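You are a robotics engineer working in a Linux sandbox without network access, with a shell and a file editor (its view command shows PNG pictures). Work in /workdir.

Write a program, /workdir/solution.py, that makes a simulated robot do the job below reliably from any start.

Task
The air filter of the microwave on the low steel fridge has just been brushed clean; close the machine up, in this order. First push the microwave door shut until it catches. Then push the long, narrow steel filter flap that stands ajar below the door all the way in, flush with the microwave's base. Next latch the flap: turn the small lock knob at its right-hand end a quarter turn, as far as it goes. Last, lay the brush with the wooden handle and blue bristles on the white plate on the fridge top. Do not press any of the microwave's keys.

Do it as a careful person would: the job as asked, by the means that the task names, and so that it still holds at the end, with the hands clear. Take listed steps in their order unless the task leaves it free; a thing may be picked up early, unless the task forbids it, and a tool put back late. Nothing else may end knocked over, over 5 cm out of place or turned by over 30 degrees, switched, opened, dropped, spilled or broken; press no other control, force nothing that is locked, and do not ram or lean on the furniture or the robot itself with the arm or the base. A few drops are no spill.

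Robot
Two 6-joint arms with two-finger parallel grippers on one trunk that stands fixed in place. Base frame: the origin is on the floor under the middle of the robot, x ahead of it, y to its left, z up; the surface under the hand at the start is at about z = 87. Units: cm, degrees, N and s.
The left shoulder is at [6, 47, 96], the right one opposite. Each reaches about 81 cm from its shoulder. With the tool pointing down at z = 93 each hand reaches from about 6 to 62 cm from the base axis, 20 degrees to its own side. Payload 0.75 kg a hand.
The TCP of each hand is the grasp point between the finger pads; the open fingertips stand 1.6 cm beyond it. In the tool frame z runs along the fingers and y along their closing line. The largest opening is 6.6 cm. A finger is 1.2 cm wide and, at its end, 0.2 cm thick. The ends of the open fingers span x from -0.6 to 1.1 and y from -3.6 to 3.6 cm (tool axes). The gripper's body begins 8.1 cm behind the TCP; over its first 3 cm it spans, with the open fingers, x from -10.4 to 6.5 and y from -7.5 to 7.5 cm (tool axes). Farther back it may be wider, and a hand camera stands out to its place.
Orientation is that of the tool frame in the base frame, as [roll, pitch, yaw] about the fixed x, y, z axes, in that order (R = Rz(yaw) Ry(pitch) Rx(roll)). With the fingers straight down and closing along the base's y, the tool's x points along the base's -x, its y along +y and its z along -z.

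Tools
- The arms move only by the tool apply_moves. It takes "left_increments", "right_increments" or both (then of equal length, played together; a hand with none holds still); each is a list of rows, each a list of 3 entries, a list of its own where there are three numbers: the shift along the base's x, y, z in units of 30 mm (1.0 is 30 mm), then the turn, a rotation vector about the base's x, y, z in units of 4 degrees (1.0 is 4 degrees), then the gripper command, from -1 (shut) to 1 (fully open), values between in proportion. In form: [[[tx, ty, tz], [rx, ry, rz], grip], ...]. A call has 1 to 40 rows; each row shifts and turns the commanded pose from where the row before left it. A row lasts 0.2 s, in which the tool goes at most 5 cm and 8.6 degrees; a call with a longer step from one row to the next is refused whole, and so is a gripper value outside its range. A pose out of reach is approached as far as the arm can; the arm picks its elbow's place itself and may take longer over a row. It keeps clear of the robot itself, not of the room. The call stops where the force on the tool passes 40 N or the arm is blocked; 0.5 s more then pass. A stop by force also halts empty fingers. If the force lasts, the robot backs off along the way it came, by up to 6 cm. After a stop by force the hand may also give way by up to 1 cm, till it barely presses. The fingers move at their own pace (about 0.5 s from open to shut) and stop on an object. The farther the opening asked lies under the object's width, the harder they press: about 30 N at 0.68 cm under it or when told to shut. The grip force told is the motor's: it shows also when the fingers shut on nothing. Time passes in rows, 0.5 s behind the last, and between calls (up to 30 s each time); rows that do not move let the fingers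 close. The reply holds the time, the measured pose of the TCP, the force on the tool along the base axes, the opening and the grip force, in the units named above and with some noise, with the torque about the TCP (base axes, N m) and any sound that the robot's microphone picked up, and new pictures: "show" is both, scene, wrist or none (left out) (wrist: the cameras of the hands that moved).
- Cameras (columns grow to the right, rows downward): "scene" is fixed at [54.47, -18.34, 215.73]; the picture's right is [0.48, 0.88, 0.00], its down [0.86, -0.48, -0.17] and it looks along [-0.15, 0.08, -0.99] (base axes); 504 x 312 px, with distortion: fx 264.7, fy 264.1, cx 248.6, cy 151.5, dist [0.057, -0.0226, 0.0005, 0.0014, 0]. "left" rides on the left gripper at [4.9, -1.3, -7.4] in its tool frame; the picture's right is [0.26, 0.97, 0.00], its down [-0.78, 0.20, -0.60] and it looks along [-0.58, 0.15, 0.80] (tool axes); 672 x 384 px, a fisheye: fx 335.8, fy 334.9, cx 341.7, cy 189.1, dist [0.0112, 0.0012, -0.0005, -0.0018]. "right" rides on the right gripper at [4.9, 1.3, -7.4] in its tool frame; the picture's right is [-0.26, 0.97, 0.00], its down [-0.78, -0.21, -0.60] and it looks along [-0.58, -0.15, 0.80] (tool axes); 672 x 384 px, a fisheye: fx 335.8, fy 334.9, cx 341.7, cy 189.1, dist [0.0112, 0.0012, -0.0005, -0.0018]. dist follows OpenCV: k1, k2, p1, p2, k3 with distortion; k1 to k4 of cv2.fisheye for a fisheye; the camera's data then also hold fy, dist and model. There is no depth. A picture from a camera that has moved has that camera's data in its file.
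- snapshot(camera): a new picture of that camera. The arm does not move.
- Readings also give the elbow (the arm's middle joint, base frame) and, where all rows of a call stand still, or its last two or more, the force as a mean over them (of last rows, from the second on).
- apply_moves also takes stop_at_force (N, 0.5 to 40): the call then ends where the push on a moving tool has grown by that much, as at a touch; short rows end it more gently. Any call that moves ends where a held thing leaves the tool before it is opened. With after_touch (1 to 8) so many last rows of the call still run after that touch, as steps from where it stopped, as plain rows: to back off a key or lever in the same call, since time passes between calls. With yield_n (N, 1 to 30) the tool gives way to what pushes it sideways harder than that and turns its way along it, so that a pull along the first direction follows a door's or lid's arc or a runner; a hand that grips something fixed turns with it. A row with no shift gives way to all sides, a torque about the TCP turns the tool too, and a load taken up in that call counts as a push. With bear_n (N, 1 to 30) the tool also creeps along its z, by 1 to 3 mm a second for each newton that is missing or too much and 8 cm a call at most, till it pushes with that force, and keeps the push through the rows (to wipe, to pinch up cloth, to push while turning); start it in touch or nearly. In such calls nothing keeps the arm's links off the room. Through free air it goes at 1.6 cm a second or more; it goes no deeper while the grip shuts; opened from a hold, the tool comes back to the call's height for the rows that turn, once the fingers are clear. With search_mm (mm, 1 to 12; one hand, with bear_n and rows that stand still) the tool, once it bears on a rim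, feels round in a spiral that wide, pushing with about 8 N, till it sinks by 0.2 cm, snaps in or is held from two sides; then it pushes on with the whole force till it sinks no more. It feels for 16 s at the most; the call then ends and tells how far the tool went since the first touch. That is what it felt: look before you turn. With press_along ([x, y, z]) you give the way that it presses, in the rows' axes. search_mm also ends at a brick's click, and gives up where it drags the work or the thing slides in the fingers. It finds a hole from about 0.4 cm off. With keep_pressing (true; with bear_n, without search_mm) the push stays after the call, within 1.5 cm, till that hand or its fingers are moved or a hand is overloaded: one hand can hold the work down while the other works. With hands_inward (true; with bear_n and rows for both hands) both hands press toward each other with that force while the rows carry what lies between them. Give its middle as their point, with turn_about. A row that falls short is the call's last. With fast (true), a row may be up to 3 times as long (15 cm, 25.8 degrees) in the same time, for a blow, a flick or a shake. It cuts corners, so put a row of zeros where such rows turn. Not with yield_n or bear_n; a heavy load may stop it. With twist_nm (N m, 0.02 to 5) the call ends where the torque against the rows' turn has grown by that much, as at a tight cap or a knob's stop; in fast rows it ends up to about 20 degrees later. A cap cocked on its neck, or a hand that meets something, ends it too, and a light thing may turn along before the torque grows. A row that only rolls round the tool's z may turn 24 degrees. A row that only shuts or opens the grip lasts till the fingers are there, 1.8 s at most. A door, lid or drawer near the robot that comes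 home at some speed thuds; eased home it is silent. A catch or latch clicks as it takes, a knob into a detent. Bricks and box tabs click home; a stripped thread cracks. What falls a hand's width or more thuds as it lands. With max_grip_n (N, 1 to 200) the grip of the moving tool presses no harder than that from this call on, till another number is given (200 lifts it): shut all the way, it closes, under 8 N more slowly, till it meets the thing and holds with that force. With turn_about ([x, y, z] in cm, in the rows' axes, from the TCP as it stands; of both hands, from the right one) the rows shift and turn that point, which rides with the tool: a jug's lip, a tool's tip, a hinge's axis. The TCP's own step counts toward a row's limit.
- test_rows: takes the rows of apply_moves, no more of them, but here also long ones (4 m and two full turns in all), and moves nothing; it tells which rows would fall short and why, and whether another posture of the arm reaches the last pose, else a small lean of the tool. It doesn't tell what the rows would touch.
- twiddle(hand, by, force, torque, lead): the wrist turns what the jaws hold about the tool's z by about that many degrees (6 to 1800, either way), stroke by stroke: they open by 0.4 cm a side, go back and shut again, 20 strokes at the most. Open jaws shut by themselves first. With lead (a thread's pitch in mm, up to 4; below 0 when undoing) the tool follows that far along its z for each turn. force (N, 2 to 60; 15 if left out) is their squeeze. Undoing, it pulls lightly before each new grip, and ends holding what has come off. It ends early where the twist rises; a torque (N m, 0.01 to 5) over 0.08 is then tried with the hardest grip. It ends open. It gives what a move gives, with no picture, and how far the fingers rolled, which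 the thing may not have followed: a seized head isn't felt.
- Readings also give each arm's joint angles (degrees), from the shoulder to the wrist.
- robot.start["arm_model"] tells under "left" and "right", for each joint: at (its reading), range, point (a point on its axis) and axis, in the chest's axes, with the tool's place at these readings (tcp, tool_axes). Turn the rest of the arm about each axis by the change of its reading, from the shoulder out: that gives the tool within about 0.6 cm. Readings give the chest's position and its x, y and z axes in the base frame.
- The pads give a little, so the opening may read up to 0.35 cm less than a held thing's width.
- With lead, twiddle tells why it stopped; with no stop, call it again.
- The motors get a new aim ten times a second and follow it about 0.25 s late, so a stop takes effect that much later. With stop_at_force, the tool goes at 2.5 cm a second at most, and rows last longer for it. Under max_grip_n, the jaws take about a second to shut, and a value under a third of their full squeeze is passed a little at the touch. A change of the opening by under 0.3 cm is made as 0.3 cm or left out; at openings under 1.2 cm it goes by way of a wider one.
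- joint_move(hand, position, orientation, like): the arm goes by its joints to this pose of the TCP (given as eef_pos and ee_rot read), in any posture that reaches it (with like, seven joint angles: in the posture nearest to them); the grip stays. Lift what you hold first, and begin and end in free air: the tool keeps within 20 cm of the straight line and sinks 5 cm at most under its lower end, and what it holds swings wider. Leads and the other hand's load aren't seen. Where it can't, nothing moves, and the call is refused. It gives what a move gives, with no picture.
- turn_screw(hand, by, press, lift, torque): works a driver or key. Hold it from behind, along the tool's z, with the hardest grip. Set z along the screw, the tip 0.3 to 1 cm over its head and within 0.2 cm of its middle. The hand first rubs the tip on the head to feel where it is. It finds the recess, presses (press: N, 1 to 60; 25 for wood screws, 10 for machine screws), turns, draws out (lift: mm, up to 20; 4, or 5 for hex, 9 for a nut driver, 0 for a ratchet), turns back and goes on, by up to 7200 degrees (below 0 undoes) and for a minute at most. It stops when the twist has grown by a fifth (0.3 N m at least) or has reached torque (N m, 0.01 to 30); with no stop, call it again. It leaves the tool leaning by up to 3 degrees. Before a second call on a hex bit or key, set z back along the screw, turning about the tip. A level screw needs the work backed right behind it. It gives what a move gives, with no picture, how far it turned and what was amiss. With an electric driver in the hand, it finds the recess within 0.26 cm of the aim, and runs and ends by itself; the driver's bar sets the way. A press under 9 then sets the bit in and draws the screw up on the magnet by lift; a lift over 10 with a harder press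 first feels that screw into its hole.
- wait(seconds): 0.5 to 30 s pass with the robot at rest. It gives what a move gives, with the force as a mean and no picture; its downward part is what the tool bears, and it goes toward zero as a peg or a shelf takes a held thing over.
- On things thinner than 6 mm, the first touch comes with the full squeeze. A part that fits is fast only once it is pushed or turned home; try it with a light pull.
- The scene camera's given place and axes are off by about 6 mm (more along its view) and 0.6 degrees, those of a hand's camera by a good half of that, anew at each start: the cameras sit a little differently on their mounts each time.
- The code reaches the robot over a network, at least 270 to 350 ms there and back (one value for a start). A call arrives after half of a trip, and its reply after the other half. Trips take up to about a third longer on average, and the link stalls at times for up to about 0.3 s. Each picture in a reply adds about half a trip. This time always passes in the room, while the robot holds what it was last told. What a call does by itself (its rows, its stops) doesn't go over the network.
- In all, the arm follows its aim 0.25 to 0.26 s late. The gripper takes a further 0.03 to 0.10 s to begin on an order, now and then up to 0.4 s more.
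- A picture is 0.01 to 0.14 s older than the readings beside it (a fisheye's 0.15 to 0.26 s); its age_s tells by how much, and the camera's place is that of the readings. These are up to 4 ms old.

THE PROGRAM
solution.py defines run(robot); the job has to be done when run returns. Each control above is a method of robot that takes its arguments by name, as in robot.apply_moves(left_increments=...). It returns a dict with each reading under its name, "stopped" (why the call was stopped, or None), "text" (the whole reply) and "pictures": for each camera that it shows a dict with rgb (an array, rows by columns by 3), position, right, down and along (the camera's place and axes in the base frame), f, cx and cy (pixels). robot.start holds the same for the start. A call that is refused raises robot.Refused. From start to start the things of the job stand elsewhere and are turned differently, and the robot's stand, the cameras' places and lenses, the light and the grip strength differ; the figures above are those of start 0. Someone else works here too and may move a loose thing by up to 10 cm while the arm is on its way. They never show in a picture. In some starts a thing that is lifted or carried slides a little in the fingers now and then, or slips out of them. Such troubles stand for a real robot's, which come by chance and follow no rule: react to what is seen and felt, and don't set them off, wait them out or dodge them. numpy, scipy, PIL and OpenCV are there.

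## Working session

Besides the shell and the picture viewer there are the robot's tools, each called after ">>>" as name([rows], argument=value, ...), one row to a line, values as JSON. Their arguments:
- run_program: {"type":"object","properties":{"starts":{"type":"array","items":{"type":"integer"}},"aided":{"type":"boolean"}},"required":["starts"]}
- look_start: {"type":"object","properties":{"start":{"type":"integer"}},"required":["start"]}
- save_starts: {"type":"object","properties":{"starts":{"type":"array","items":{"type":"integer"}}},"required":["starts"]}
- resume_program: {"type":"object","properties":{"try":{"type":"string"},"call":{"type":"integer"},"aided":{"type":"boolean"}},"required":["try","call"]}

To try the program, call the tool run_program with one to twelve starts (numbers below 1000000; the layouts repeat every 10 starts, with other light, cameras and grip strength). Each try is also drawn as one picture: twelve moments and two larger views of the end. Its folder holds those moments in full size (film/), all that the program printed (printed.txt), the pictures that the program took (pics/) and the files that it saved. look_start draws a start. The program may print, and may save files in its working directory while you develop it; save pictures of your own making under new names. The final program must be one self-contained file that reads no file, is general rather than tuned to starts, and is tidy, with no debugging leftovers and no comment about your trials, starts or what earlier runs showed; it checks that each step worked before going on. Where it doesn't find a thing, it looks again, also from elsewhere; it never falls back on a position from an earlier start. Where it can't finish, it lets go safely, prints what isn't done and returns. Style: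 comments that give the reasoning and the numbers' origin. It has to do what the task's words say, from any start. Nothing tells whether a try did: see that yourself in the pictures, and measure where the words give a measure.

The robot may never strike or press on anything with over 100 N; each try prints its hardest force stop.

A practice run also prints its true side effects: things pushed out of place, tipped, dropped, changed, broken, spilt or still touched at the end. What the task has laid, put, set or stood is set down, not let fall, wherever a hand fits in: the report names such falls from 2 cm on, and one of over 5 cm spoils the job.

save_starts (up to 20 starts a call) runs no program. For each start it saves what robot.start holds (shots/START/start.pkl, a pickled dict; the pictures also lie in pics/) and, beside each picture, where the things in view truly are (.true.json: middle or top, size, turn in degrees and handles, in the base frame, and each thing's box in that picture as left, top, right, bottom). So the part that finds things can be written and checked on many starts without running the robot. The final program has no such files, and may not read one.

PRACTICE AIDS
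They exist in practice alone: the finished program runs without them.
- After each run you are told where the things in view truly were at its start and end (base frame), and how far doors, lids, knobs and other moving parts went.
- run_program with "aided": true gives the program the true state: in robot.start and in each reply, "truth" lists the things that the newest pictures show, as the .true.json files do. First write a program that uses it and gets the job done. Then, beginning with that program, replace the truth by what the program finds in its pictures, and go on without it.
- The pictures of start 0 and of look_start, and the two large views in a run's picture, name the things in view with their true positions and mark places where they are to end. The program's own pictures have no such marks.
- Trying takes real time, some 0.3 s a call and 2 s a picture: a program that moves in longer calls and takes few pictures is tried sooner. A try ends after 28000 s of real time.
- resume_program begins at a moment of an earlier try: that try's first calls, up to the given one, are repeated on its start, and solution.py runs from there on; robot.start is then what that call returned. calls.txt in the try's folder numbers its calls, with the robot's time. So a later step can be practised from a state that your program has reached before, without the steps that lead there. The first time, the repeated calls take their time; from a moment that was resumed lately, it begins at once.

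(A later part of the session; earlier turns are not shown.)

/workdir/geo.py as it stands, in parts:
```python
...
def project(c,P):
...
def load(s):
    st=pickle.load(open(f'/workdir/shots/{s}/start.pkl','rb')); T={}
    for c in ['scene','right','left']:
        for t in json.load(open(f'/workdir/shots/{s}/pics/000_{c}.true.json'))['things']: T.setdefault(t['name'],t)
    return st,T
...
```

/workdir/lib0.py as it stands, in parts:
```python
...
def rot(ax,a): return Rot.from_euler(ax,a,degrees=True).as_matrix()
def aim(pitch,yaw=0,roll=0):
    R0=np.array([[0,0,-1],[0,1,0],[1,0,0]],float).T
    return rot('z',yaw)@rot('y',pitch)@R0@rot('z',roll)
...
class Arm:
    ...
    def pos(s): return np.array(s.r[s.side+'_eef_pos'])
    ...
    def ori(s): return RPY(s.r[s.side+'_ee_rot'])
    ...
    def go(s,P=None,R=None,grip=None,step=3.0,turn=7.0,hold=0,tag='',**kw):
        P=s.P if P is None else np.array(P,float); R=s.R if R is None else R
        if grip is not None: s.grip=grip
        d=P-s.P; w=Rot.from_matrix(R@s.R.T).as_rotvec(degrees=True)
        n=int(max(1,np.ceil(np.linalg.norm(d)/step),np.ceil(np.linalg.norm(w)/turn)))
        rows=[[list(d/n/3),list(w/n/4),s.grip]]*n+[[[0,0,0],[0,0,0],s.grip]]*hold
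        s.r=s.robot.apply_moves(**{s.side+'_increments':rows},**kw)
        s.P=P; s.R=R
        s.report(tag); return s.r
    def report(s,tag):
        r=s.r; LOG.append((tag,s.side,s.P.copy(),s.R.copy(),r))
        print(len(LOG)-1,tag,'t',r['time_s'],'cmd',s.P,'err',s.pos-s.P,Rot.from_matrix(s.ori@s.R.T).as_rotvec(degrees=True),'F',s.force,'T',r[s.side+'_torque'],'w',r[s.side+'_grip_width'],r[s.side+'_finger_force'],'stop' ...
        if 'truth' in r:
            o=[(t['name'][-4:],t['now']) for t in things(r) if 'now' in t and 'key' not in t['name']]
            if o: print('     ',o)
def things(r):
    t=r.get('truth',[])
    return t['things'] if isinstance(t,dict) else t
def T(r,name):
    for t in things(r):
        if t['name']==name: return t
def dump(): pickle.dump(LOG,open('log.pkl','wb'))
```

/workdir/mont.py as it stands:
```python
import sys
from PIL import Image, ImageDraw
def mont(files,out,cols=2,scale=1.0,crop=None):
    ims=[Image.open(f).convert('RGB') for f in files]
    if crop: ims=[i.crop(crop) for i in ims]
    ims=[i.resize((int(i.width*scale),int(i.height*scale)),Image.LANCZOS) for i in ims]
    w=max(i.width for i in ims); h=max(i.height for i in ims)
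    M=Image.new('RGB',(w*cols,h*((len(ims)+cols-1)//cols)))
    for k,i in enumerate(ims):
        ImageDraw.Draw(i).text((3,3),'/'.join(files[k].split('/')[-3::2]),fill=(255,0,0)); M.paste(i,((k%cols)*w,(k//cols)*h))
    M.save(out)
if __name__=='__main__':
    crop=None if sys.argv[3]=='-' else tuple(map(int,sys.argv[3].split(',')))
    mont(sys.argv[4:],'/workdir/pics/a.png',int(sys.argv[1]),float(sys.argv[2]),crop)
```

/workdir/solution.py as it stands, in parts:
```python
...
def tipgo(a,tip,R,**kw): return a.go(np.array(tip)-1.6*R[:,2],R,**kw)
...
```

View /workdir/pics/a.png

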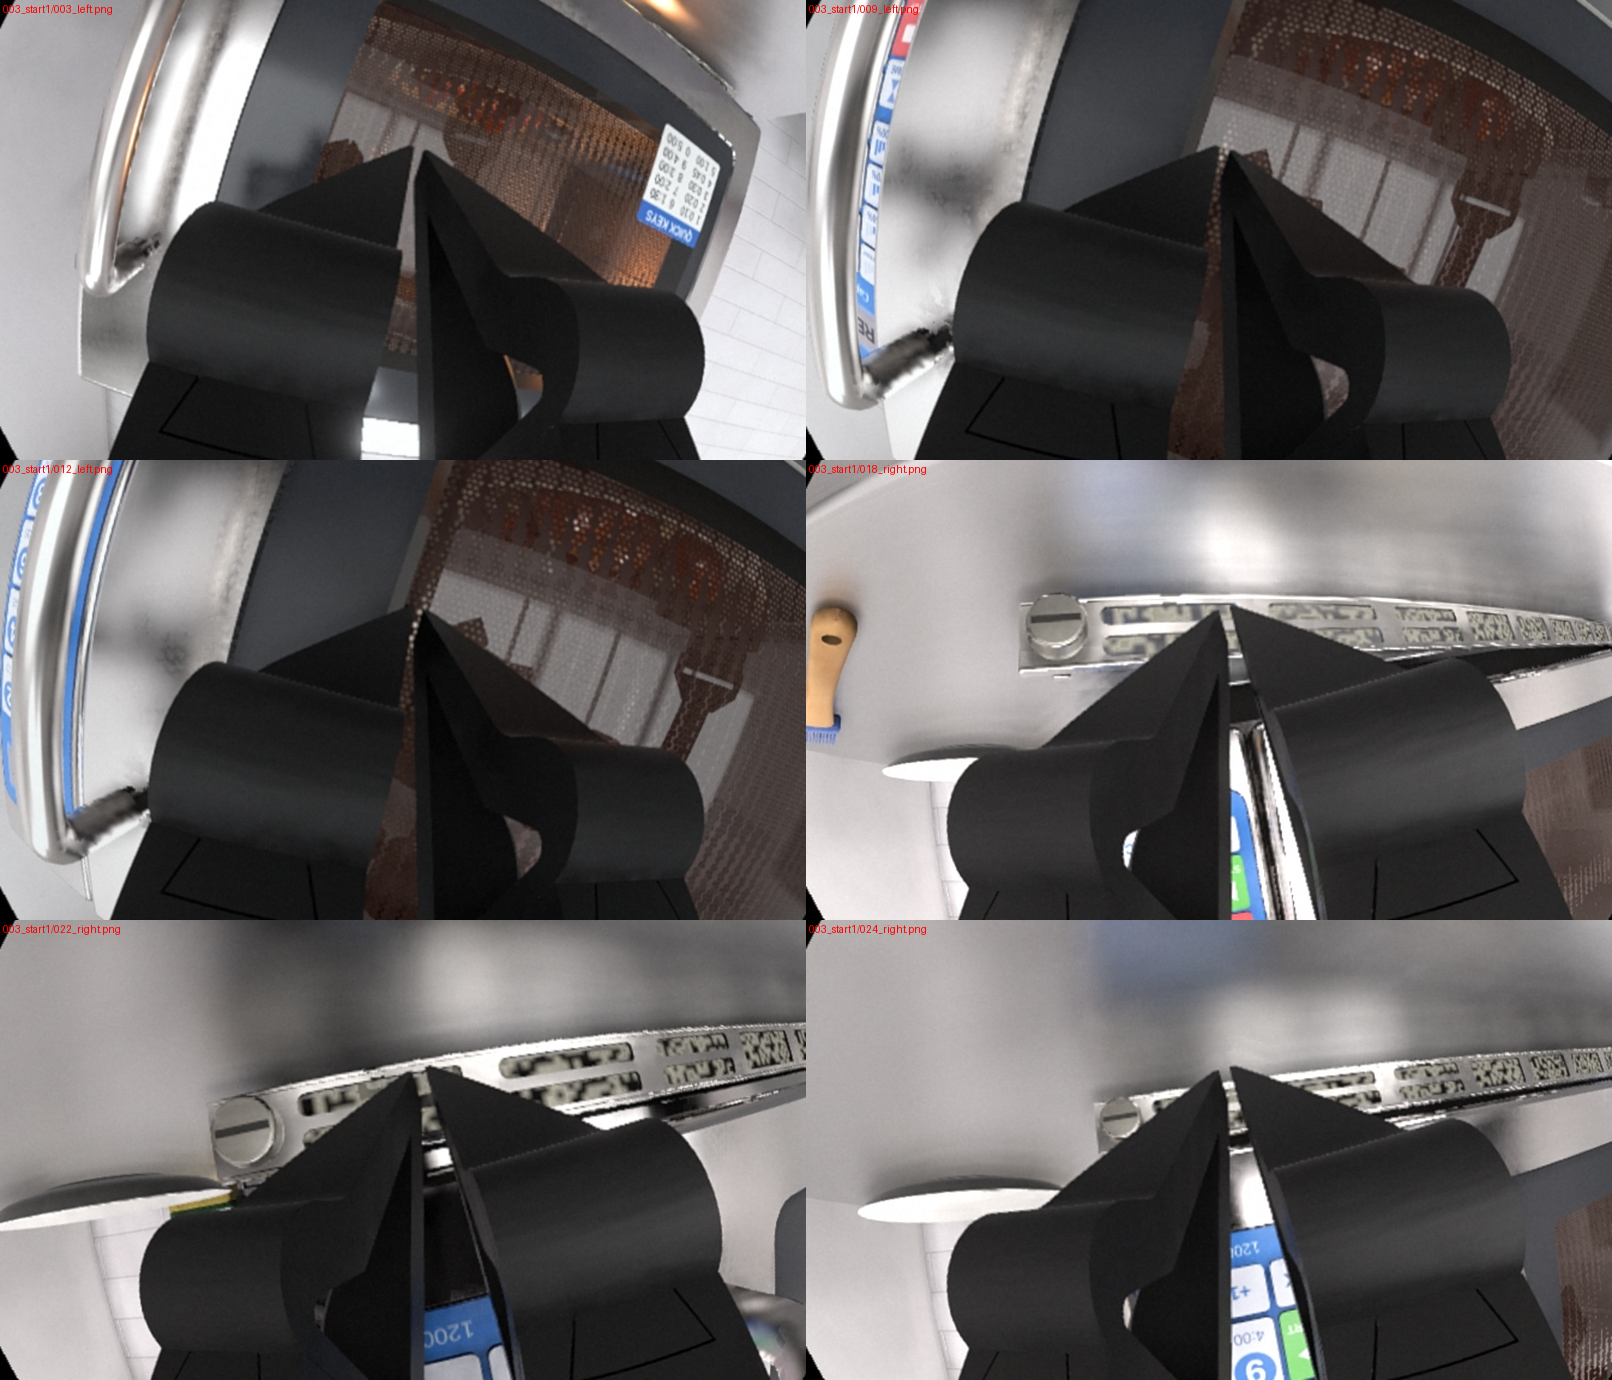

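View /workdir/runs/003_start1/film.png

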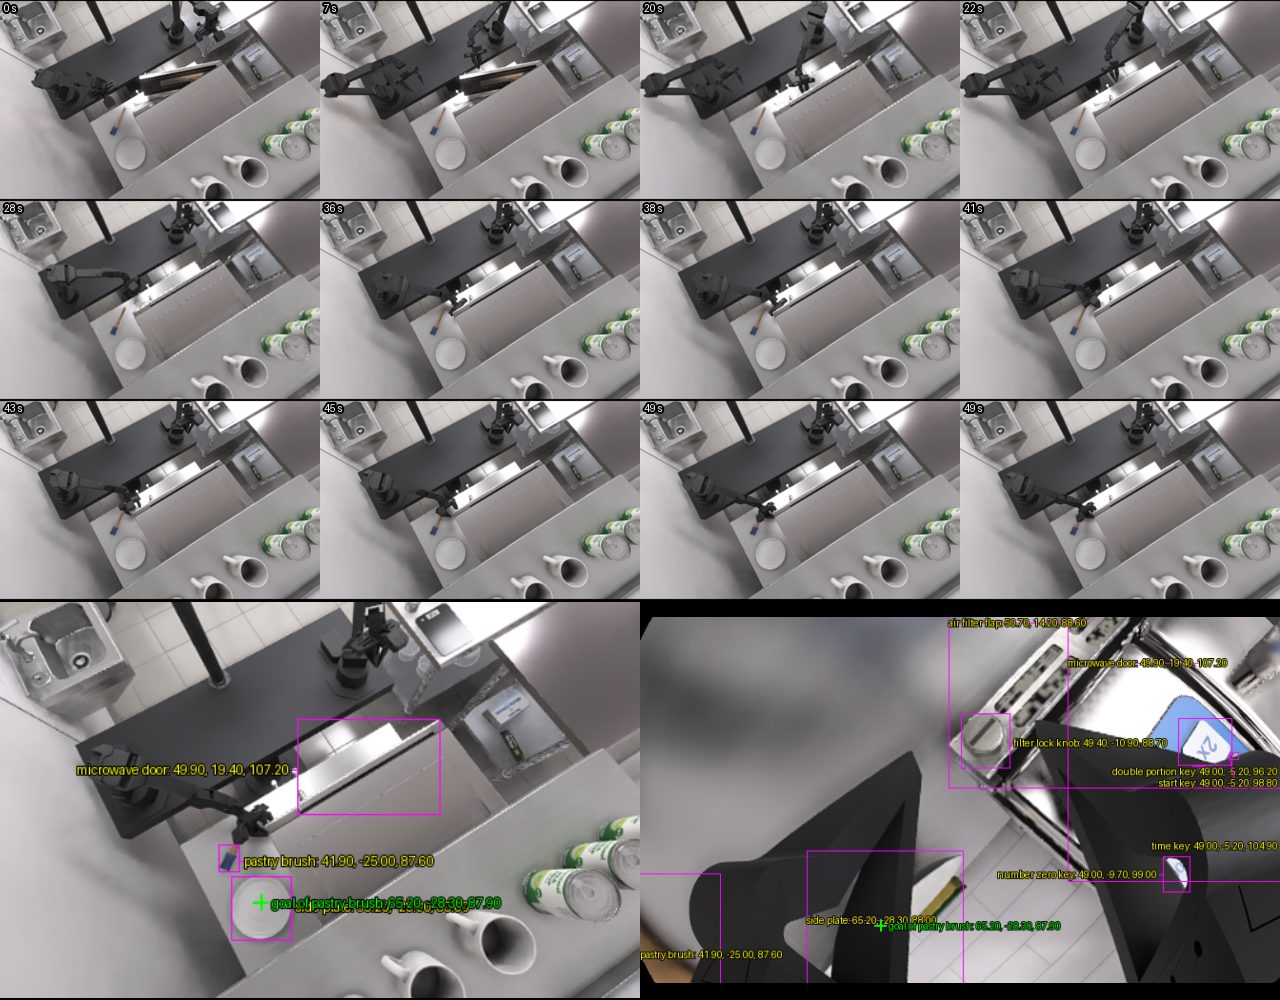

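```bash
cd /workdir; cat > rect.py <<'E'
from geo import *
from PIL import Image
def cam(run,n,side='right'):
    c=json.load(open(f'{run}/pics/{n:03d}_{side}.json')); c['rgb']=np.array(Image.open(f'{run}/pics/{n:03d}_{side}.png').convert('RGB')); return c
def toolcam(c):
    d=dict(c); d.update(position=np.array([4.87,1.29,-7.44]),along=np.array([-.577,-.153,.802]),right=np.array([-.256,.967,0])); d['down']=np.cross(d['along'],d['right']); return d
def warp(c,O,U,V,ur,vr,s,grid=1.0):
    u=np.arange(ur[0]*s,ur[1]*s)/s; v=np.arange(vr[0]*s,vr[1]*s)/s; uu,vv=np.meshgrid(u,v)
    P=np.array(O)+uu[...,None]*np.array(U)+vv[...,None]*np.array(V)
    p=project(c,P.reshape(-1,3)).reshape(*uu.shape,2).astype(np.float32)
    im=cv2.remap(c['rgb'],p[...,0],p[...,1],cv2.INTER_CUBIC)
    if grid:
        for a in np.arange(np.ceil(ur[0]),ur[1],grid):
            x=int(round((a-ur[0])*s)); im[::4,x]=(255,0,0); cv2.putText(im,'%g'%a,(x+2,12),0,.4,(255,255,0))
        for a in np.arange(np.ceil(vr[0]),vr[1],grid):
            y=int(round((a-vr[0])*s)); im[y,::4]=(255,0,0); cv2.putText(im,'%g'%a,(2,y+12),0,.4,(255,255,0))
    return im
if __name__=='__main__':
    c=toolcam(cam('runs/002_start5',4)); c['rgb']=(255*(c['rgb']/255.)**.55).astype(np.uint8)
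    a=warp(c,[0,-3.3,0],[1,0,0],[0,0,-1],(-5,5),(-3,8),60); b=warp(c,[0,3.3,0],[1,0,0],[0,0,-1],(-5,5),(-3,8),60)
    Image.fromarray(np.hstack([a,b])).save('pics/a.png')
E
python3 rect.py; R=runs/003_start1/pics; python3 -c "
from mont import *
R='runs/003_start1/pics/'
mont([R+'001_right.png',R+'025_right.png',R+'026_right.png',R+'027_right.png'],'pics/b.png',2,1.3)"
```

```text
(no output)
```

View /workdir/pics/a.png

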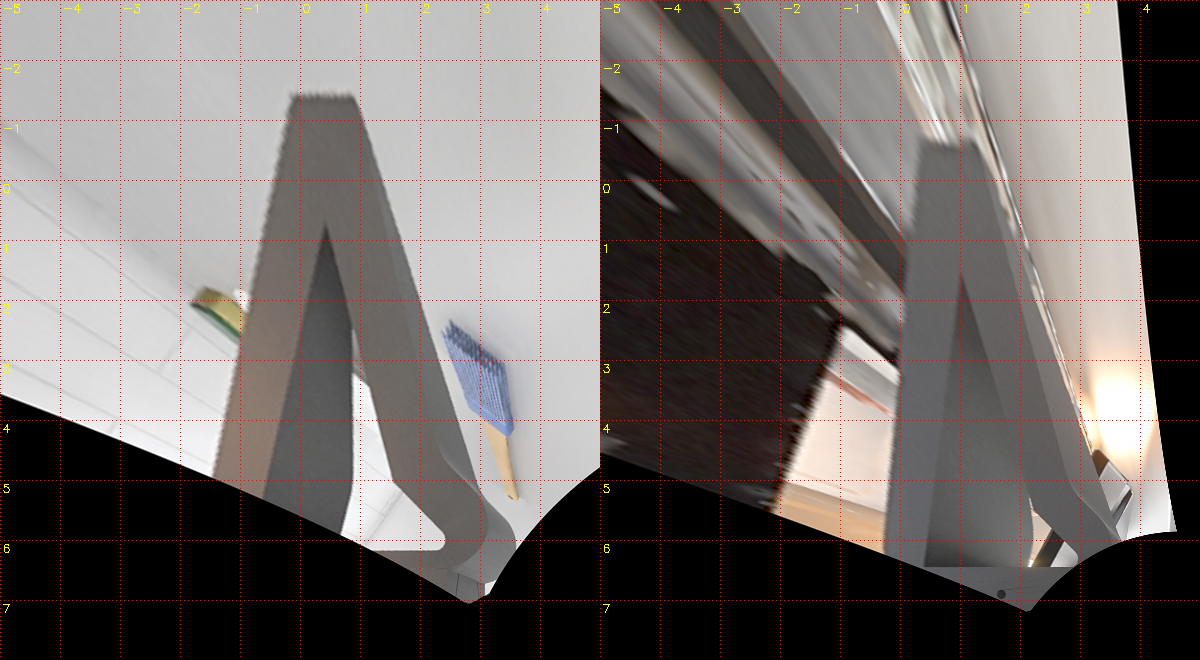

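View /workdir/pics/b.png

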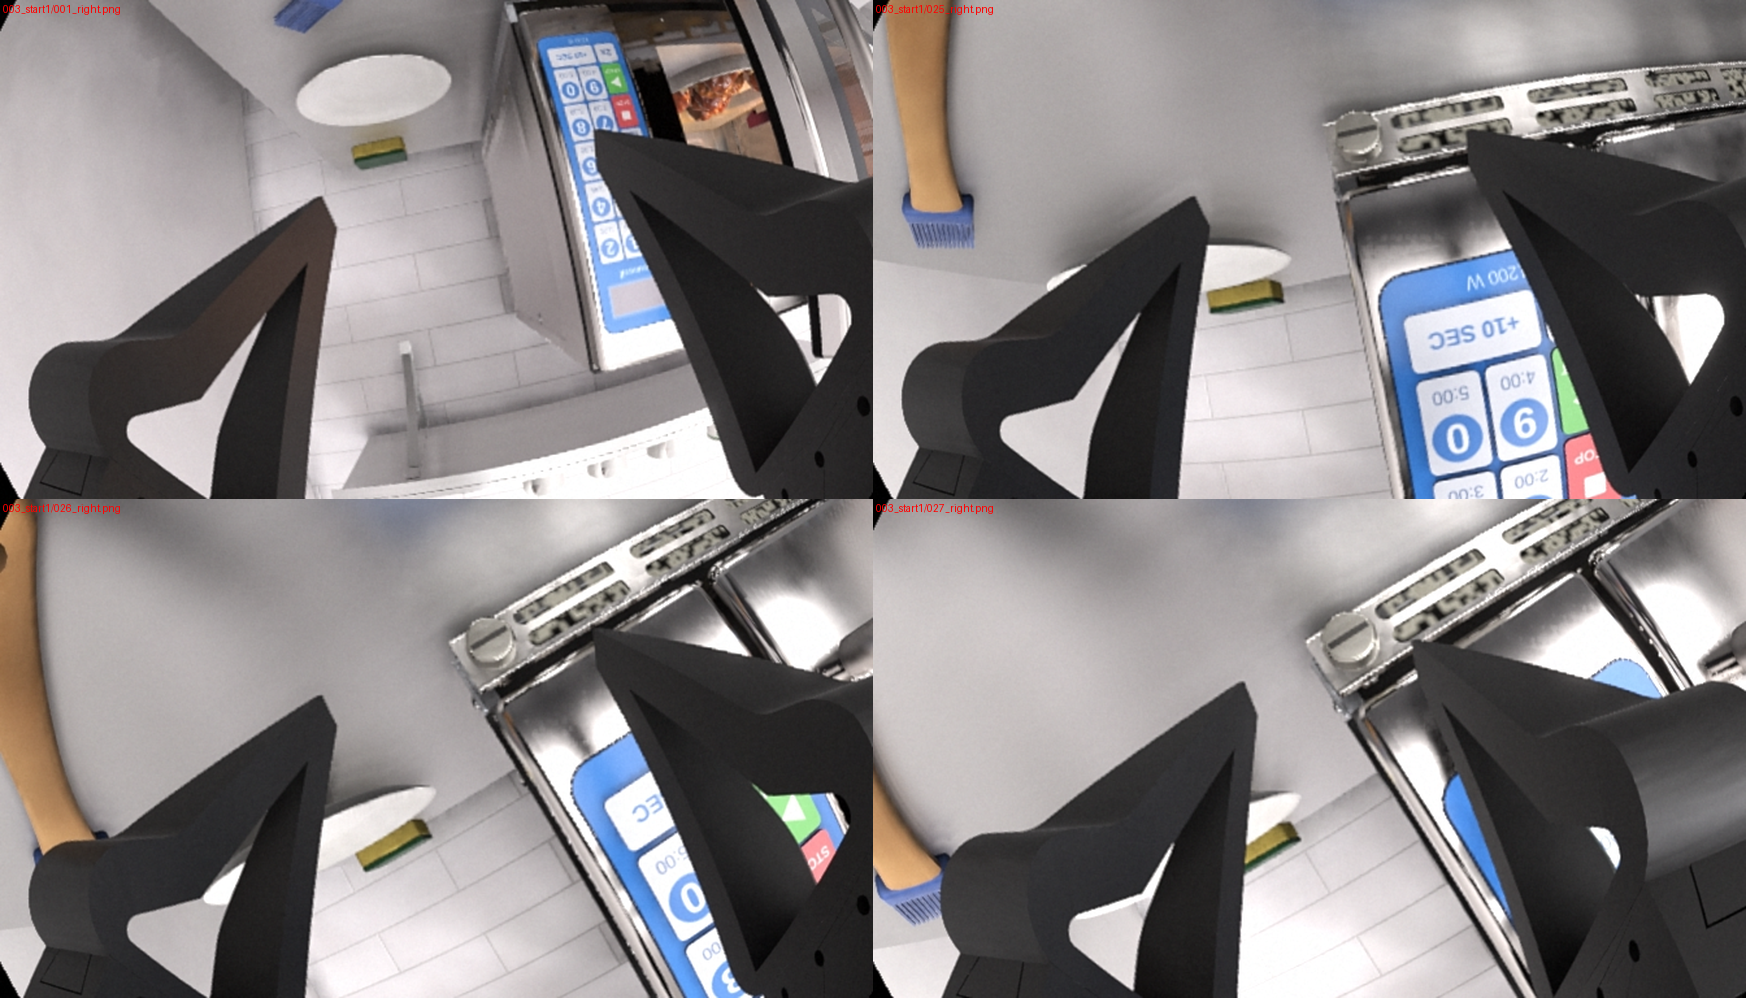

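```bash
cd /workdir; python3 - <<'E'
s=open('lib0.py').read()
s=s.replace("        s.P=P; s.R=R\n","        s.P=P; s.R=R\n        if s.r['stopped'] and 'measured one' in s.r['stopped']: s.P=s.pos.copy(); s.R=s.ori.copy()\n")
s=s.replace("'stop',r['stopped'],r.get('sound',''))","'STOP '+r['stopped'][:70] if r['stopped'] else '',r.get('heard',''),[(t['name'][-4:],t['now']) for t in things(r) if 'now' in t and ('key' not in t['name'] or t['now']>.01)])")
s=s.replace("""        if 'truth' in r:
            o=[(t['name'][-4:],t['now']) for t in things(r) if 'now' in t and 'key' not in t['name']]
            if o: print('     ',o)
""","")
s+="def tipgo(a,tip,R,**kw): return a.go(np.array(tip)-R@[.5,0,1.5],R,**kw)\n"
open('lib0.py','w').write(s)
E
cat > e3.py <<'E'
def run(robot):
    a=Arm(robot,'right'); l=Arm(robot,'left')
    H=np.array(T(robot.start,'microwave door')['pivot']); F=np.array(T(robot.start,'air filter flap')['pivot'])
    def door(ang,r,z,out): return H+rot('z',-ang)@np.array([-1.35-out,-r,z-87])
    def flap(ang,r,z,out): return F+rot('z',-ang)@np.array([-0.2-out,-r,z-87])
    K=flap(0,51.3,88.6,0.6)
    a.go([24,-20,110],aim(50,10),tag='look',show='wrist')
    l.go(l.P+[-9,0,0],grip=-0.9,tag='back')
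    R=aim(25,-15)
    tipgo(l,door(20,30,105,8),R,tag='pre')
    tipgo(l,door(20,30,105,0),R,step=2,tag='pre')
    tipgo(l,door(0,30,105,-.5),R,step=1.2,tag='door'); print(l.r.keys())
    tipgo(l,door(0,30,105,12),R,tag='off')
    l.go([22,42,116],aim(70,0),tag='park')
    R=aim(45,10)
    tipgo(a,flap(15,48,95,5),R,grip=-0.9,tag='pre')
    tipgo(a,flap(15,48,88.5,2.5),R,tag='pre')
    tipgo(a,flap(6,48,88.5,0),R,step=1.2,tag='f6')
    R=aim(38,15)
    tipgo(a,flap(6,51.3,88.6,2),R,tag='side',show='wrist')
    for ang,out in[(2,1),(1,1),(0,1),(0,.5),(0,0)]:
        tipgo(a,flap(ang,51.3,88.6,out),R,step=.8,tag=f'flap{ang} {out}',show='wrist'); print('   ',a.pos+a.ori@[.5,0,1.5]-F)
        if a.r['stopped']: break
    tipgo(a,K+[-9,0,4],aim(45,10),grip=1,tag='off',show='wrist')
    for d,R in[([-9,2,8],aim(35,0)),([-8,3,15],aim(25,0)),([-10,2,22],aim(30,0)),([-6,-5,5],aim(42,30)),([-5,-7,4],aim(42,55)),([-3,-8,3],aim(42,75)),([-5,-7,4],aim(42,55)),([-6,1,3],aim(42,0)),([-6,6,4],aim(42,0))]:
        tipgo(a,K+d,R,hold=1,tag='view',show='wrist')
    dump()
E
cat lib0.py e3.py > solution.py
```

```text
(no output)
```

>>> run_program(starts=[5], aided=true)

```text
start 5: the program ran to its end; ended at 50 s after 24 calls; force stops 1, the hardest at 40 N; side effects: none; picture: runs/004_start5/film.png
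truly, at the start (base frame, cm): microwave door middle [47.5, 20.7, 107.2], turned to 20.0 degrees (shut 0.0, open 105.0); air filter flap middle [49.8, 15.0, 88.6], turned to 15.0 degrees (shut 0.0, open 60.0); filter lock knob middle [42.8, -9.1, 88.7], turned to 90.0 degrees (shut 0.0, open 90.0); pastry brush middle [53.6, -33.1, 87.6], turned 117.0 degrees; side plate middle [76.4, -34.0, 88.0], turned 179.0 degrees; number two key middle [54.0, -9.7, 113.1], slid to -0.0 (shut 0.0, open 0.2); number four key middle [54.0, -9.7, 109.6], slid to -0.0 (shut 0.0, open 0.2); number one key middle [54.0, -7.4, 113.1], slid to -0.0 (shut 0.0, open 0.2); number three key middle [54.0, -7.4, 109.6], slid to -0.0 (shut 0.0, open 0.2); number six key middle [54.0, -9.7, 106.1], slid to -0.0 (shut 0.0, open 0.2); number five key middle [54.0, -7.4, 106.1], slid to -0.0 (shut 0.0, open 0.2); number eight key middle [54.0, -9.7, 102.5], slid to -0.0 (shut 0.0, open 0.2); number seven key middle [54.0, -7.4, 102.5], slid to -0.0 (shut 0.0, open 0.2); number zero key middle [54.0, -9.7, 99.0], slid to -0.0 (shut 0.0, open 0.2); number nine key middle [54.0, -7.4, 99.0], slid to -0.0 (shut 0.0, open 0.2); ten more seconds key middle [54.0, -8.6, 96.2], slid to -0.0 (shut 0.0, open 0.2)
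truly, at the end (base frame, cm): microwave door middle [54.9, 19.4, 107.2], turned to 0.0 degrees (shut 0.0, open 105.0); air filter flap middle [53.9, 14.3, 88.6], turned to 5.8 degrees (shut 0.0, open 60.0); filter lock knob middle [50.9, -10.6, 88.7], turned to 88.8 degrees (shut 0.0, open 90.0); pastry brush middle [53.6, -33.1, 87.6], turned 117.0 degrees; side plate middle [76.4, -34.0, 88.0], turned 179.0 degrees; double portion key middle [54.0, -5.2, 96.2], slid to -0.0 (shut 0.0, open 0.2); ten more seconds key middle [54.0, -8.6, 96.2], slid to -0.0 (shut 0.0, open 0.2); start key middle [54.0, -5.2, 98.8], slid to -0.0 (shut 0.0, open 0.2); number nine key middle [54.0, -7.5, 99.0], slid to -0.0 (shut 0.0, open 0.2); number zero key middle [54.0, -9.7, 99.0], slid to -0.0 (shut 0.0, open 0.2); stop key middle [54.0, -5.2, 102.1], slid to -0.0 (shut 0.0, open 0.2); number seven key middle [54.0, -7.5, 102.5], slid to -0.0 (shut 0.0, open 0.2); number eight key middle [54.0, -9.7, 102.5], slid to -0.0 (shut 0.0, open 0.2); time key middle [54.0, -5.2, 104.9], slid to -0.0 (shut 0.0, open 0.2); number five key middle [54.0, -7.5, 106.1], slid to -0.0 (shut 0.0, open 0.2); number six key middle [54.0, -9.7, 106.1], slid to -0.0 (shut 0.0, open 0.2)
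truly, parts that move: microwave door turns from 0 (shut) to 105 (open) degrees: 20 at the start, -0 to 20 on the way, 0 at the end; air filter flap turns from 0 (shut) to 60 (open) degrees: 15 at the start, 1.3 to 15 on the way, 5.8 at the end; filter lock knob turns from 0 (shut) to 90 (open) degrees: 90 at the start, 44.1 to 90 on the way, 88.8 at the end; number two key slides from 0 (shut) to 2 (open) mm: -0 at the start, -0 to -0 on the way, -0 at the end; number four key slides from 0 (shut) to 2 (open) mm: -0 at the start, -0 to -0 on the way, -0 at the end; number one key slides from 0 (shut) to 2 (open) mm: -0 at the start, -0 to -0 on the way, -0 at the end; number three key slides from 0 (shut) to 2 (open) mm: -0 at the start, -0 to -0 on the way, -0 at the end; number six key slides from 0 (shut) to 2 (open) mm: -0 at the start, -0 to -0 on the way, -0 at the end
] T [-0.25, -0.16, -0.26] w 0.39 0.0   [('door', 0.0), ('flap', 2.3), ('knob', 52.3), ('door', 0.0)]
    [ -3.67 -51.76   1.42]
12 flap1 1 t 27.9 cmd [ 53.56 -11.1   89.92] err [-0.63 -0.48 -0.17] [-0.28  0.34  0.36] F [-12.3 -12.2   3.5] T [-0.27, -0.15, -0.3] w 0.39 0.0   [('door', 0.0), ('flap', 1.6), ('knob', 52.3), ('door', 0.0)]
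    [ -2.73 -51.75   1.43]
13 flap0 1 t 29.6 cmd [ 53.25 -11.51  89.62] err [0. 0. 0.] [0. 0. 0.] F [-2.3 -1.3  1.1] T [0.13, -0.12, 0.25] w 0.21 0.2 STOP stopped in row 2 (right hand): the force on the tool passed its limit   [('door', 0.0), ('flap', 1.3), ('knob', 44.1), ('door', 0.0)]
    [ -2.43 -51.69   1.29]
14 off t 31.2 cmd [ 46.   -11.02  94.01] err [ 0.38 -0.05 -1.04] [-1.03  0.11  0.31] F [10.1 12.2 -5. ] T [0.2, -0.13, 0.25] w 6.6 0.1   [('door', 0.0), ('flap', 5.8), ('knob', 88.8)]
15 view t 33.0 cmd [45.76 -8.9  97.87] err [ 0.15 -0.02  0.45] [ 0.  -0.4  0.4] F [ -7.6 -15.6   0.3] T [0.25, 0.17, 0.28] w 6.6 0.0   [('door', 0.0), ('flap', 5.8), ('knob', 88.8)]
16 view t 34.7 cmd [ 46.55  -7.9  104.69] err [ 0.43  0.07 -1.21] [-1.59  0.35  0.25] F [-1.6 -5.4 -6. ] T [0.22, 0.16, 0.32] w 6.6 0.1   [('door', 0.0), ('flap', 5.8), ('knob', 88.8)]
17 view t 36.5 cmd [ 44.65  -8.9  111.78] err [ 0.5   0.71 -1.74] [-2.04  0.53  0.25] F [ 1.1 -0.3 -8.2] T [0.17, -0.16, 0.34] w 6.6 0.1   [('door', 0.0), ('flap', 5.8), ('knob', 88.8)]
18 view t 39.0 cmd [ 49.02 -16.29  94.98] err [0.12 0.18 1.07] [ 0.74 -0.5   0.05] F [-0.3  3.8  6.4] T [-0.3, 0.2, -0.18] w 6.6 0.1   [('door', 0.0), ('flap', 5.8), ('knob', 88.8)]
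19 view t 41.1 cmd [ 50.25 -18.54  93.98] err [-0.31  0.17  0.58] [0.83 0.31 0.12] F [-14.4  -4.5   1.6] T [-0.16, -0.29, -0.22] w 6.6 0.1   [('door', 0.0), ('flap', 5.8), ('knob', 88.8)]
20 view t 42.9 cmd [ 52.5  -19.65  92.98] err [-0.16  0.08  0.68] [ 1.    1.31 -0.08] F [-17.7  -3.4  -0.6] T [0.02, -0.16, -0.34] w 6.6 0.1   [('door', 0.0), ('flap', 5.8), ('knob', 88.8)]
21 view t 44.7 cmd [ 50.25 -18.54  93.98] err [ 0.16 -0.05 -0.67] [0.58 1.82 0.4 ] F [17.2  5.3 -4.8] T [0.15, 0.28, 0.23] w 6.6 0.0   [('door', 0.0), ('flap', 5.8), ('knob', 88.8)]
22 view t 47.7 cmd [48.92 -9.9  92.98] err [ 0.  -0.2  0.6] [-0.39 -0.6   0.55] F [-10.4 -15.3   0.9] T [0.12, -0.08, 0.38] w 6.6 0.0   [('door', 0.0), ('flap', 5.8), ('knob', 88.8)]
23 view t 49.3 cmd [48.92 -4.9  93.98] err [ 0.06 -0.3   0.52] [-0.13 -0.6   0.15] F [-10.6 -18.8  -1.4] T [0.2, -0.12, 0.34] w 6.6 0.0   [('door', 0.0), ('flap', 5.8), ('knob', 88.8)]
```

```bash
cd /workdir; sed -n 7,14p runs/004_start5/printed.txt | cut -c1-250; R=runs/004_start5/pics; ls $R | grep png | tr '\n' ' ';  python3 mont.py 2 1.3 - $R/011_right.png $R/014_right.png $R/016_right.png $R/019_right.png $R/021_right.png $R/023_right.png
```

```text
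5 off t 13.0 cmd [ 40.54  11.4  106.09] err [ 0.13 -0.23 -1.75] [1.38 0.75 0.15] F [  9.1 -13.8  -0.8] T [-0.19, 0.16, -0.23] w 0.34 0.0   [('door', 0.0), ('flap', 15.0), ('knob', 90.0)]
6 park t 16.4 cmd [ 22.  42. 116.] err [ 0.13 -0.16 -0.47] [ 0.66  0.4  -0.26] F [ 1.9 -2.8 -7.9] T [-0.03, -0.24, 0.02] w 0.34 0.1   [('door', 0.0), ('flap', 15.0), ('knob', 90.0)]
7 pre t 19.1 cmd [38.36 -4.74 96.41] err [-0.41 -0.59 -0.  ] [-0.26  0.26  0.59] F [ -8.1 -13.9   0.8] T [-0.2, 0.13, -0.27] w 0.39 0.1   [('door', 0.0), ('flap', 15.0), ('knob', 90.0)]
8 pre t 20.5 cmd [40.77 -5.39 89.91] err [-0.24 -0.05  0.41] [ 0.68 -0.19  0.64] F [1.  3.1 5.2] T [-0.21, 0.04, -0.29] w 0.39 0.0   [('door', 0.0), ('flap', 15.0), ('knob', 90.0)]
9 f6 t 23.1 cmd [50.59 -7.44 89.91] err [-0.58 -0.58 -0.3 ] [-0.04  0.2   0.6 ] F [-12.5 -12.4   2.2] T [-0.32, -0.01, -0.26] w 0.39 0.1   [('door', -0.0), ('flap', 5.4), ('knob', 90.0)]
10 side t 24.4 cmd [ 48.11 -10.62  89.92] err [-1.11  1.25 -0.86] [-0.11  0.59  2.48] F [ 6.9 12.4 -4.7] T [0.24, 0.08, 0.23] w 0.39 0.8   [('door', 0.0), ('flap', 6.3), ('knob', 52.3), ('door', 0.0)]
11 flap2 1 t 26.5 cmd [ 52.67 -11.05  89.92] err [-0.68 -0.54 -0.18] [-0.26  0.24  0.46] F [-12.9 -11.3   3.5] T [-0.25, -0.16, -0.26] w 0.39 0.0   [('door', 0.0), ('flap', 2.3), ('knob', 52.3), ('door', 0.0)]
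    [ -3.67 -51.76   1.42]
000_left.png 000_right.png 000_scene.png 001_right.png 014_right.png 016_right.png 017_right.png 018_right.png 020_right.png 021_right.png 022_right.png 024_right.png 025_right.png 026_right.png 028_right.png 029_right.png 030_right.png 032_right.png Traceback (most recent call last):
  File "/workdir/mont.py", line 14, in <module>
    mont(sys.argv[4:],'/workdir/pics/a.png',int(sys.argv[1]),float(sys.argv[2]),crop)
    ~~~~^^^^^^^^^^^^^^^^^^^^^^^^^^^^^^^^^^^^^^^^^^^^^^^^^^^^^^^^^^^^^^^^^^^^^^^^^^^^^
  File "/workdir/mont.py", line 4, in mont
    ims=[Image.open(f).convert('RGB') for f in files]
         ~~~~~~~~~~^^^
    fp = builtins.open(filename, "rb")
FileNotFoundError: [Errno 2] No such file or directory: 'runs/004_start5/pics/011_right.png'
```

View /workdir/pics/a.png

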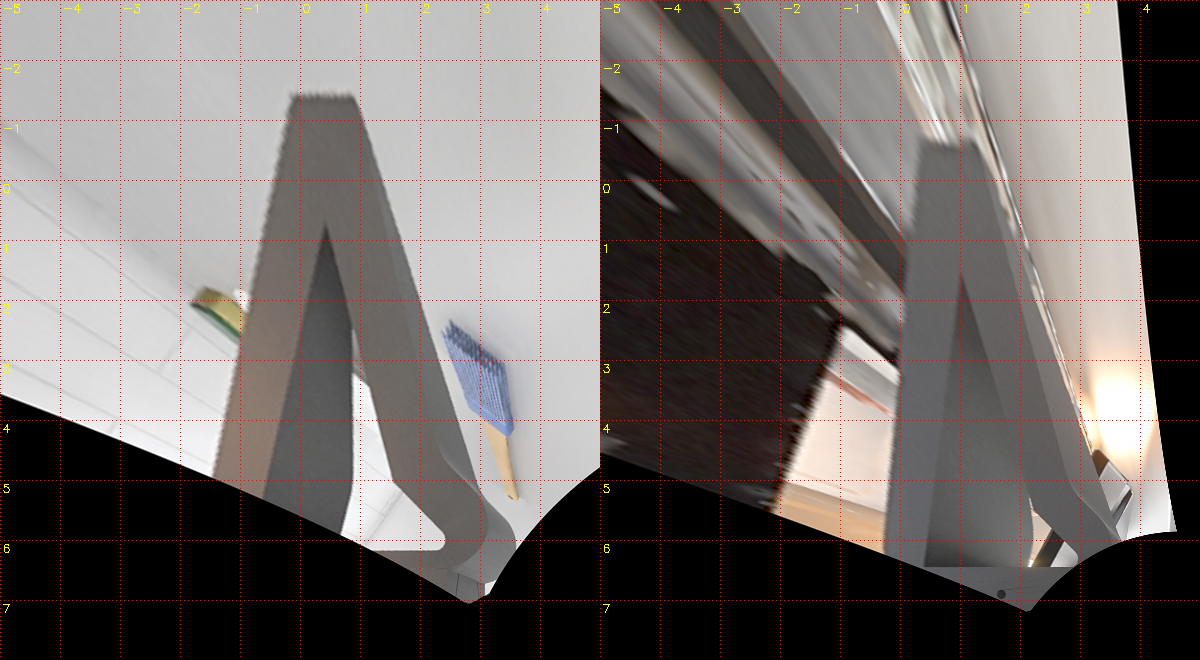

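```bash
cd /workdir; cat > lv.py <<'E'
import sys,pickle,numpy as np,cv2
from PIL import Image
def L(run): 
    import glob; return pickle.load(open(glob.glob(f'/workdir/runs/{run}*/log.pkl')[0],'rb'))
def grid(ims,cols,out='/workdir/pics/a.png'):
    h=max(i.shape[0] for i in ims); w=max(i.shape[1] for i in ims); M=np.zeros((h*((len(ims)+cols-1)//cols),w*cols,3),np.uint8)
    for k,i in enumerate(ims): M[(k//cols)*h:(k//cols)*h+i.shape[0],(k%cols)*w:(k%cols)*w+i.shape[1]]=i
    Image.fromarray(M).save(out)
if __name__=='__main__':
    log=L(sys.argv[1]); cols=int(sys.argv[2]); s=float(sys.argv[3]); crop=None if sys.argv[4]=='-' else list(map(int,sys.argv[4].split(',')))
    ims=[]
    for n in sys.argv[5:]:
        camn=None
        if ':' in n: n,camn=n.split(':')
        e=log[int(n)]; im=e[4]['pictures'][camn or e[1]]['rgb']
        if crop: im=im[crop[1]:crop[3],crop[0]:crop[2]]
        im=cv2.resize(im,None,fx=s,fy=s,interpolation=cv2.INTER_CUBIC); cv2.putText(im,f'{n} {e[0]}',(3,14),0,.5,(255,0,0)); ims.append(im)
    grid(ims,cols)
E
python3 lv.py 004 2 1.3 - 10 13 15 18 20 22
```

```text
(no output)
```

View /workdir/pics/a.png

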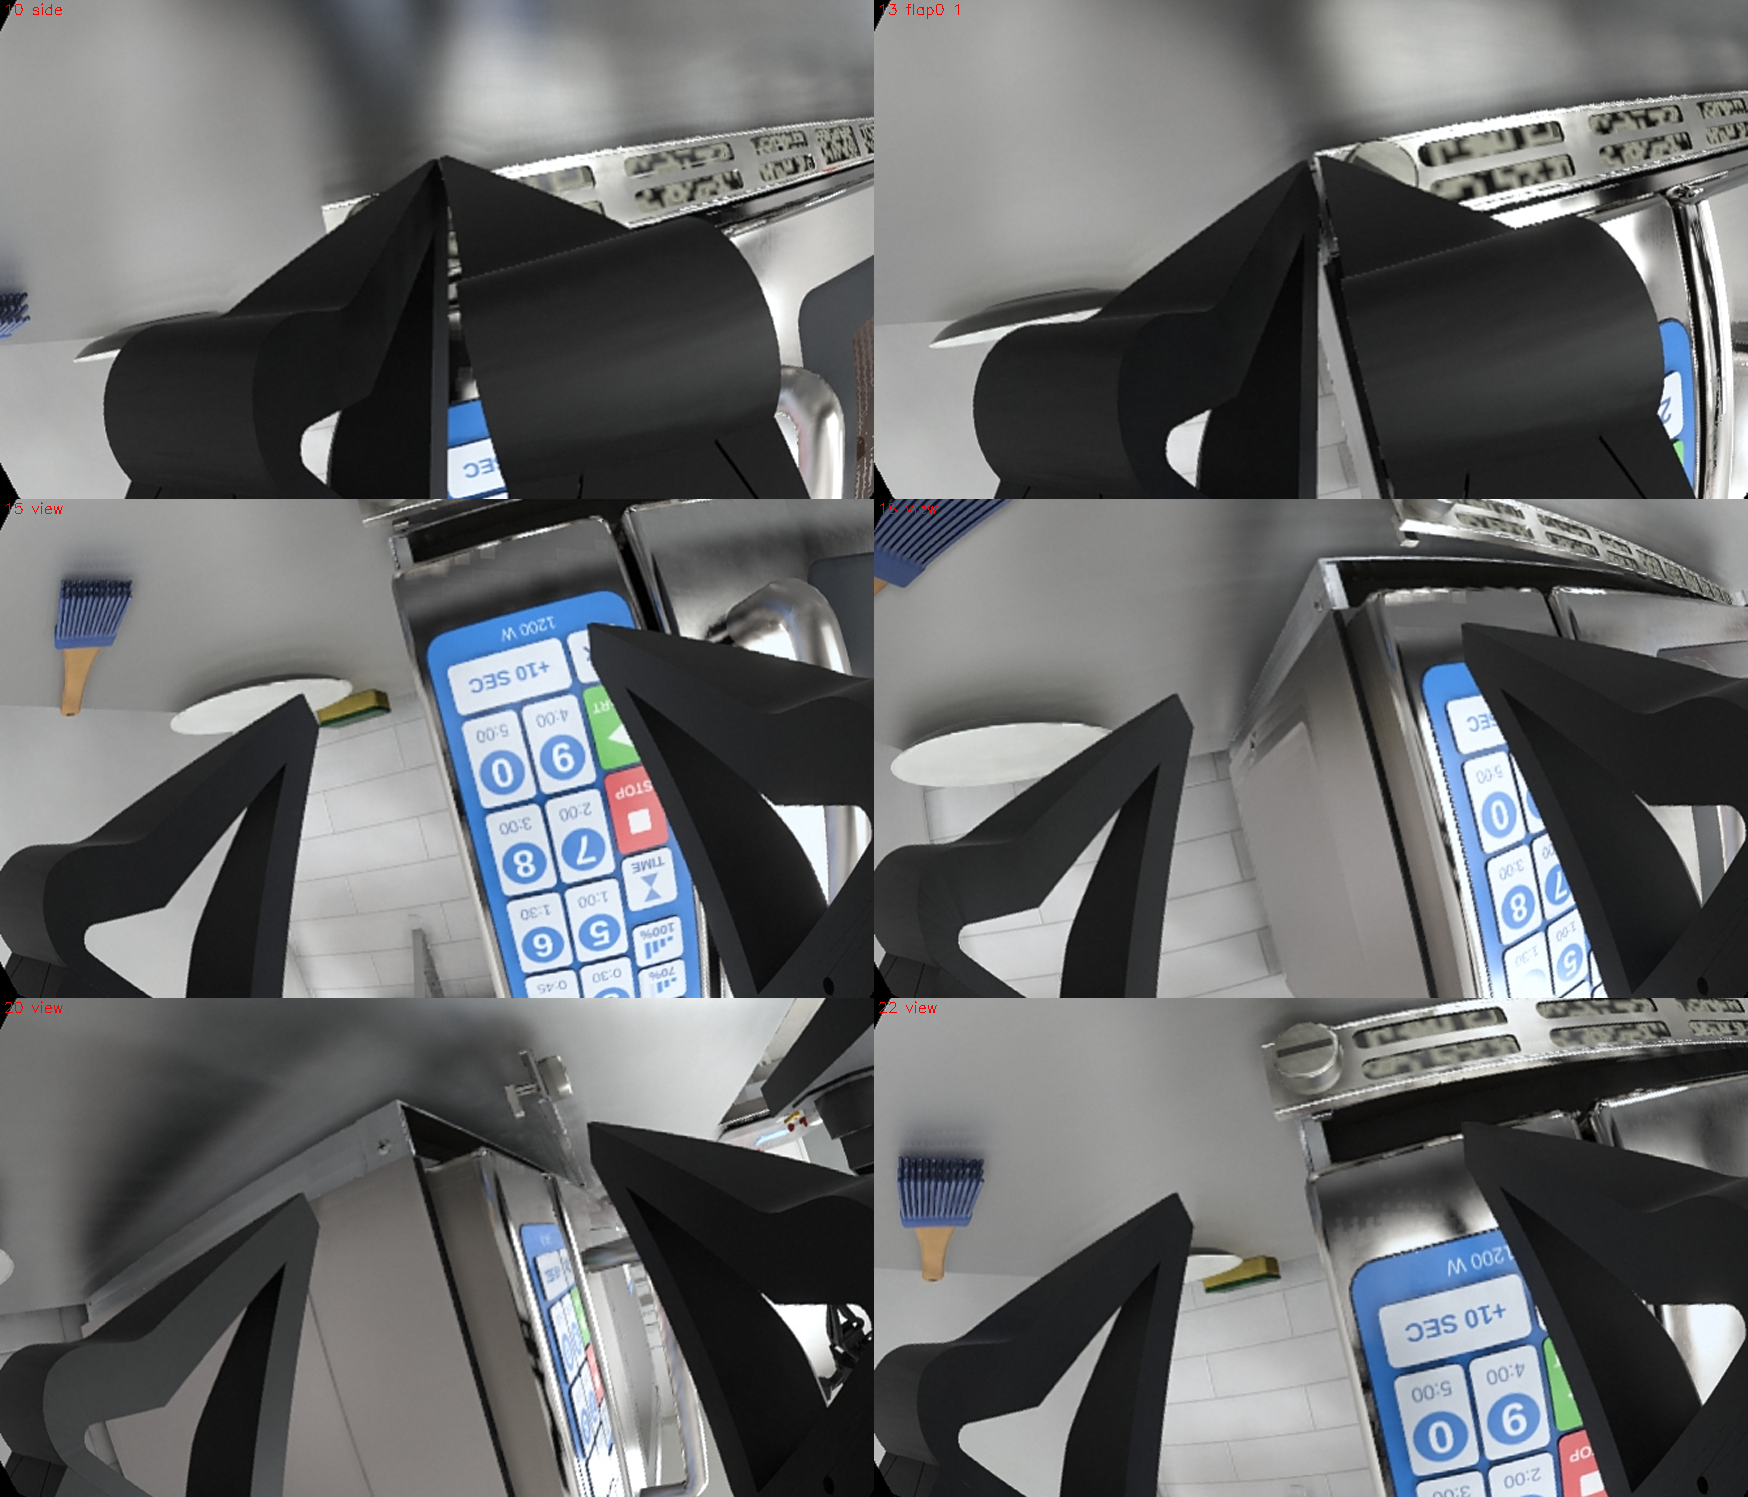

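```bash
cd /workdir; cat > cal1.py <<'E'
from rect import *
from lv import *
from scipy.optimize import least_squares
np.set_printoptions(precision=2,suppress=True,linewidth=170)
def moved(c,x):
    d=dict(c); R=Rot.from_rotvec(x[3:6]).as_matrix(); d['position']=np.array(c['position'])+x[:3]
    for k in('right','down','along'): d[k]=R@np.array(c[k])
    return d
def pnp(c,P,uv):
    s=least_squares(lambda x:(project(moved(c,x),P)-uv).ravel(),np.zeros(6)); print(s.x[:3],np.degrees(s.x[3:]),np.sqrt(np.mean(s.fun**2))); return moved(c,s.x)
if __name__=='__main__':
    log=L('004'); keys={}
    for r in ['002','003','004']:
        lg=L(r)
        for e in lg:
            for t in e[4]['truth']:
                if 'key' in t['name']: keys.setdefault(t['name'],[]).append(np.array(t['centre'])-[0 if r!='003' else -5,0,0])
    for k,v in keys.items(): print(k,np.mean(v,0))
    c=log[15][4]['pictures']['right']
    uv=np.array([(497,258),(561,243),(521,353),(583,338),(540,433),(597,420),(637,310),(650,380),(508,178)])/1.3
    P=np.array([(53.9,y,z) for y,z in[(-9.7,99),(-7.45,99),(-9.7,102.5),(-7.45,102.5),(-9.7,106.1),(-7.45,106.1),(-5.2,102.1),(-5.2,104.9),(-8.6,96.2)]])
    c2=pnp(c,P,uv)
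    a=warp(c2,[53.9,0,0],[0,-1,0],[0,0,-1],(1,14),(-112,-86),36)
    grid([a],1)
    grid([cv2.resize(log[i][4]['pictures']['right']['rgb'],None,fx=1.3,fy=1.3) for i in(0,16,17)],1,'pics/b.png')
E
python3 cal1.py
```

```text
number six key [ 54.   -9.7 106.1]
number four key [ 54.   -9.7 109.6]
number eight key [ 54.   -9.7 102.5]
number two key [ 54.   -9.7 113.1]
number five key [ 54.    -7.44 106.1 ]
number three key [ 54.    -7.43 109.6 ]
number zero key [54.  -9.7 99. ]
number seven key [ 54.    -7.43 102.5 ]
number one key [ 54.    -7.41 113.1 ]
number nine key [54.   -7.43 99.  ]
ten more seconds key [54.  -8.6 96.2]
start key [54.  -5.2 98.8]
double portion key [54.  -5.2 96.2]
stop key [ 54.   -5.2 102.1]
time key [ 54.   -5.2 104.9]
half power key [ 54.   -5.2 111.8]
full power key [ 54.   -5.2 107.7]
medium power key [ 54.   -5.2 109.7]
defrost key [ 54.   -5.2 113.8]
[ 1.49 -0.74 -1.24] [ 2.77 -2.14 -2.7 ] 0.9810816176548435
```

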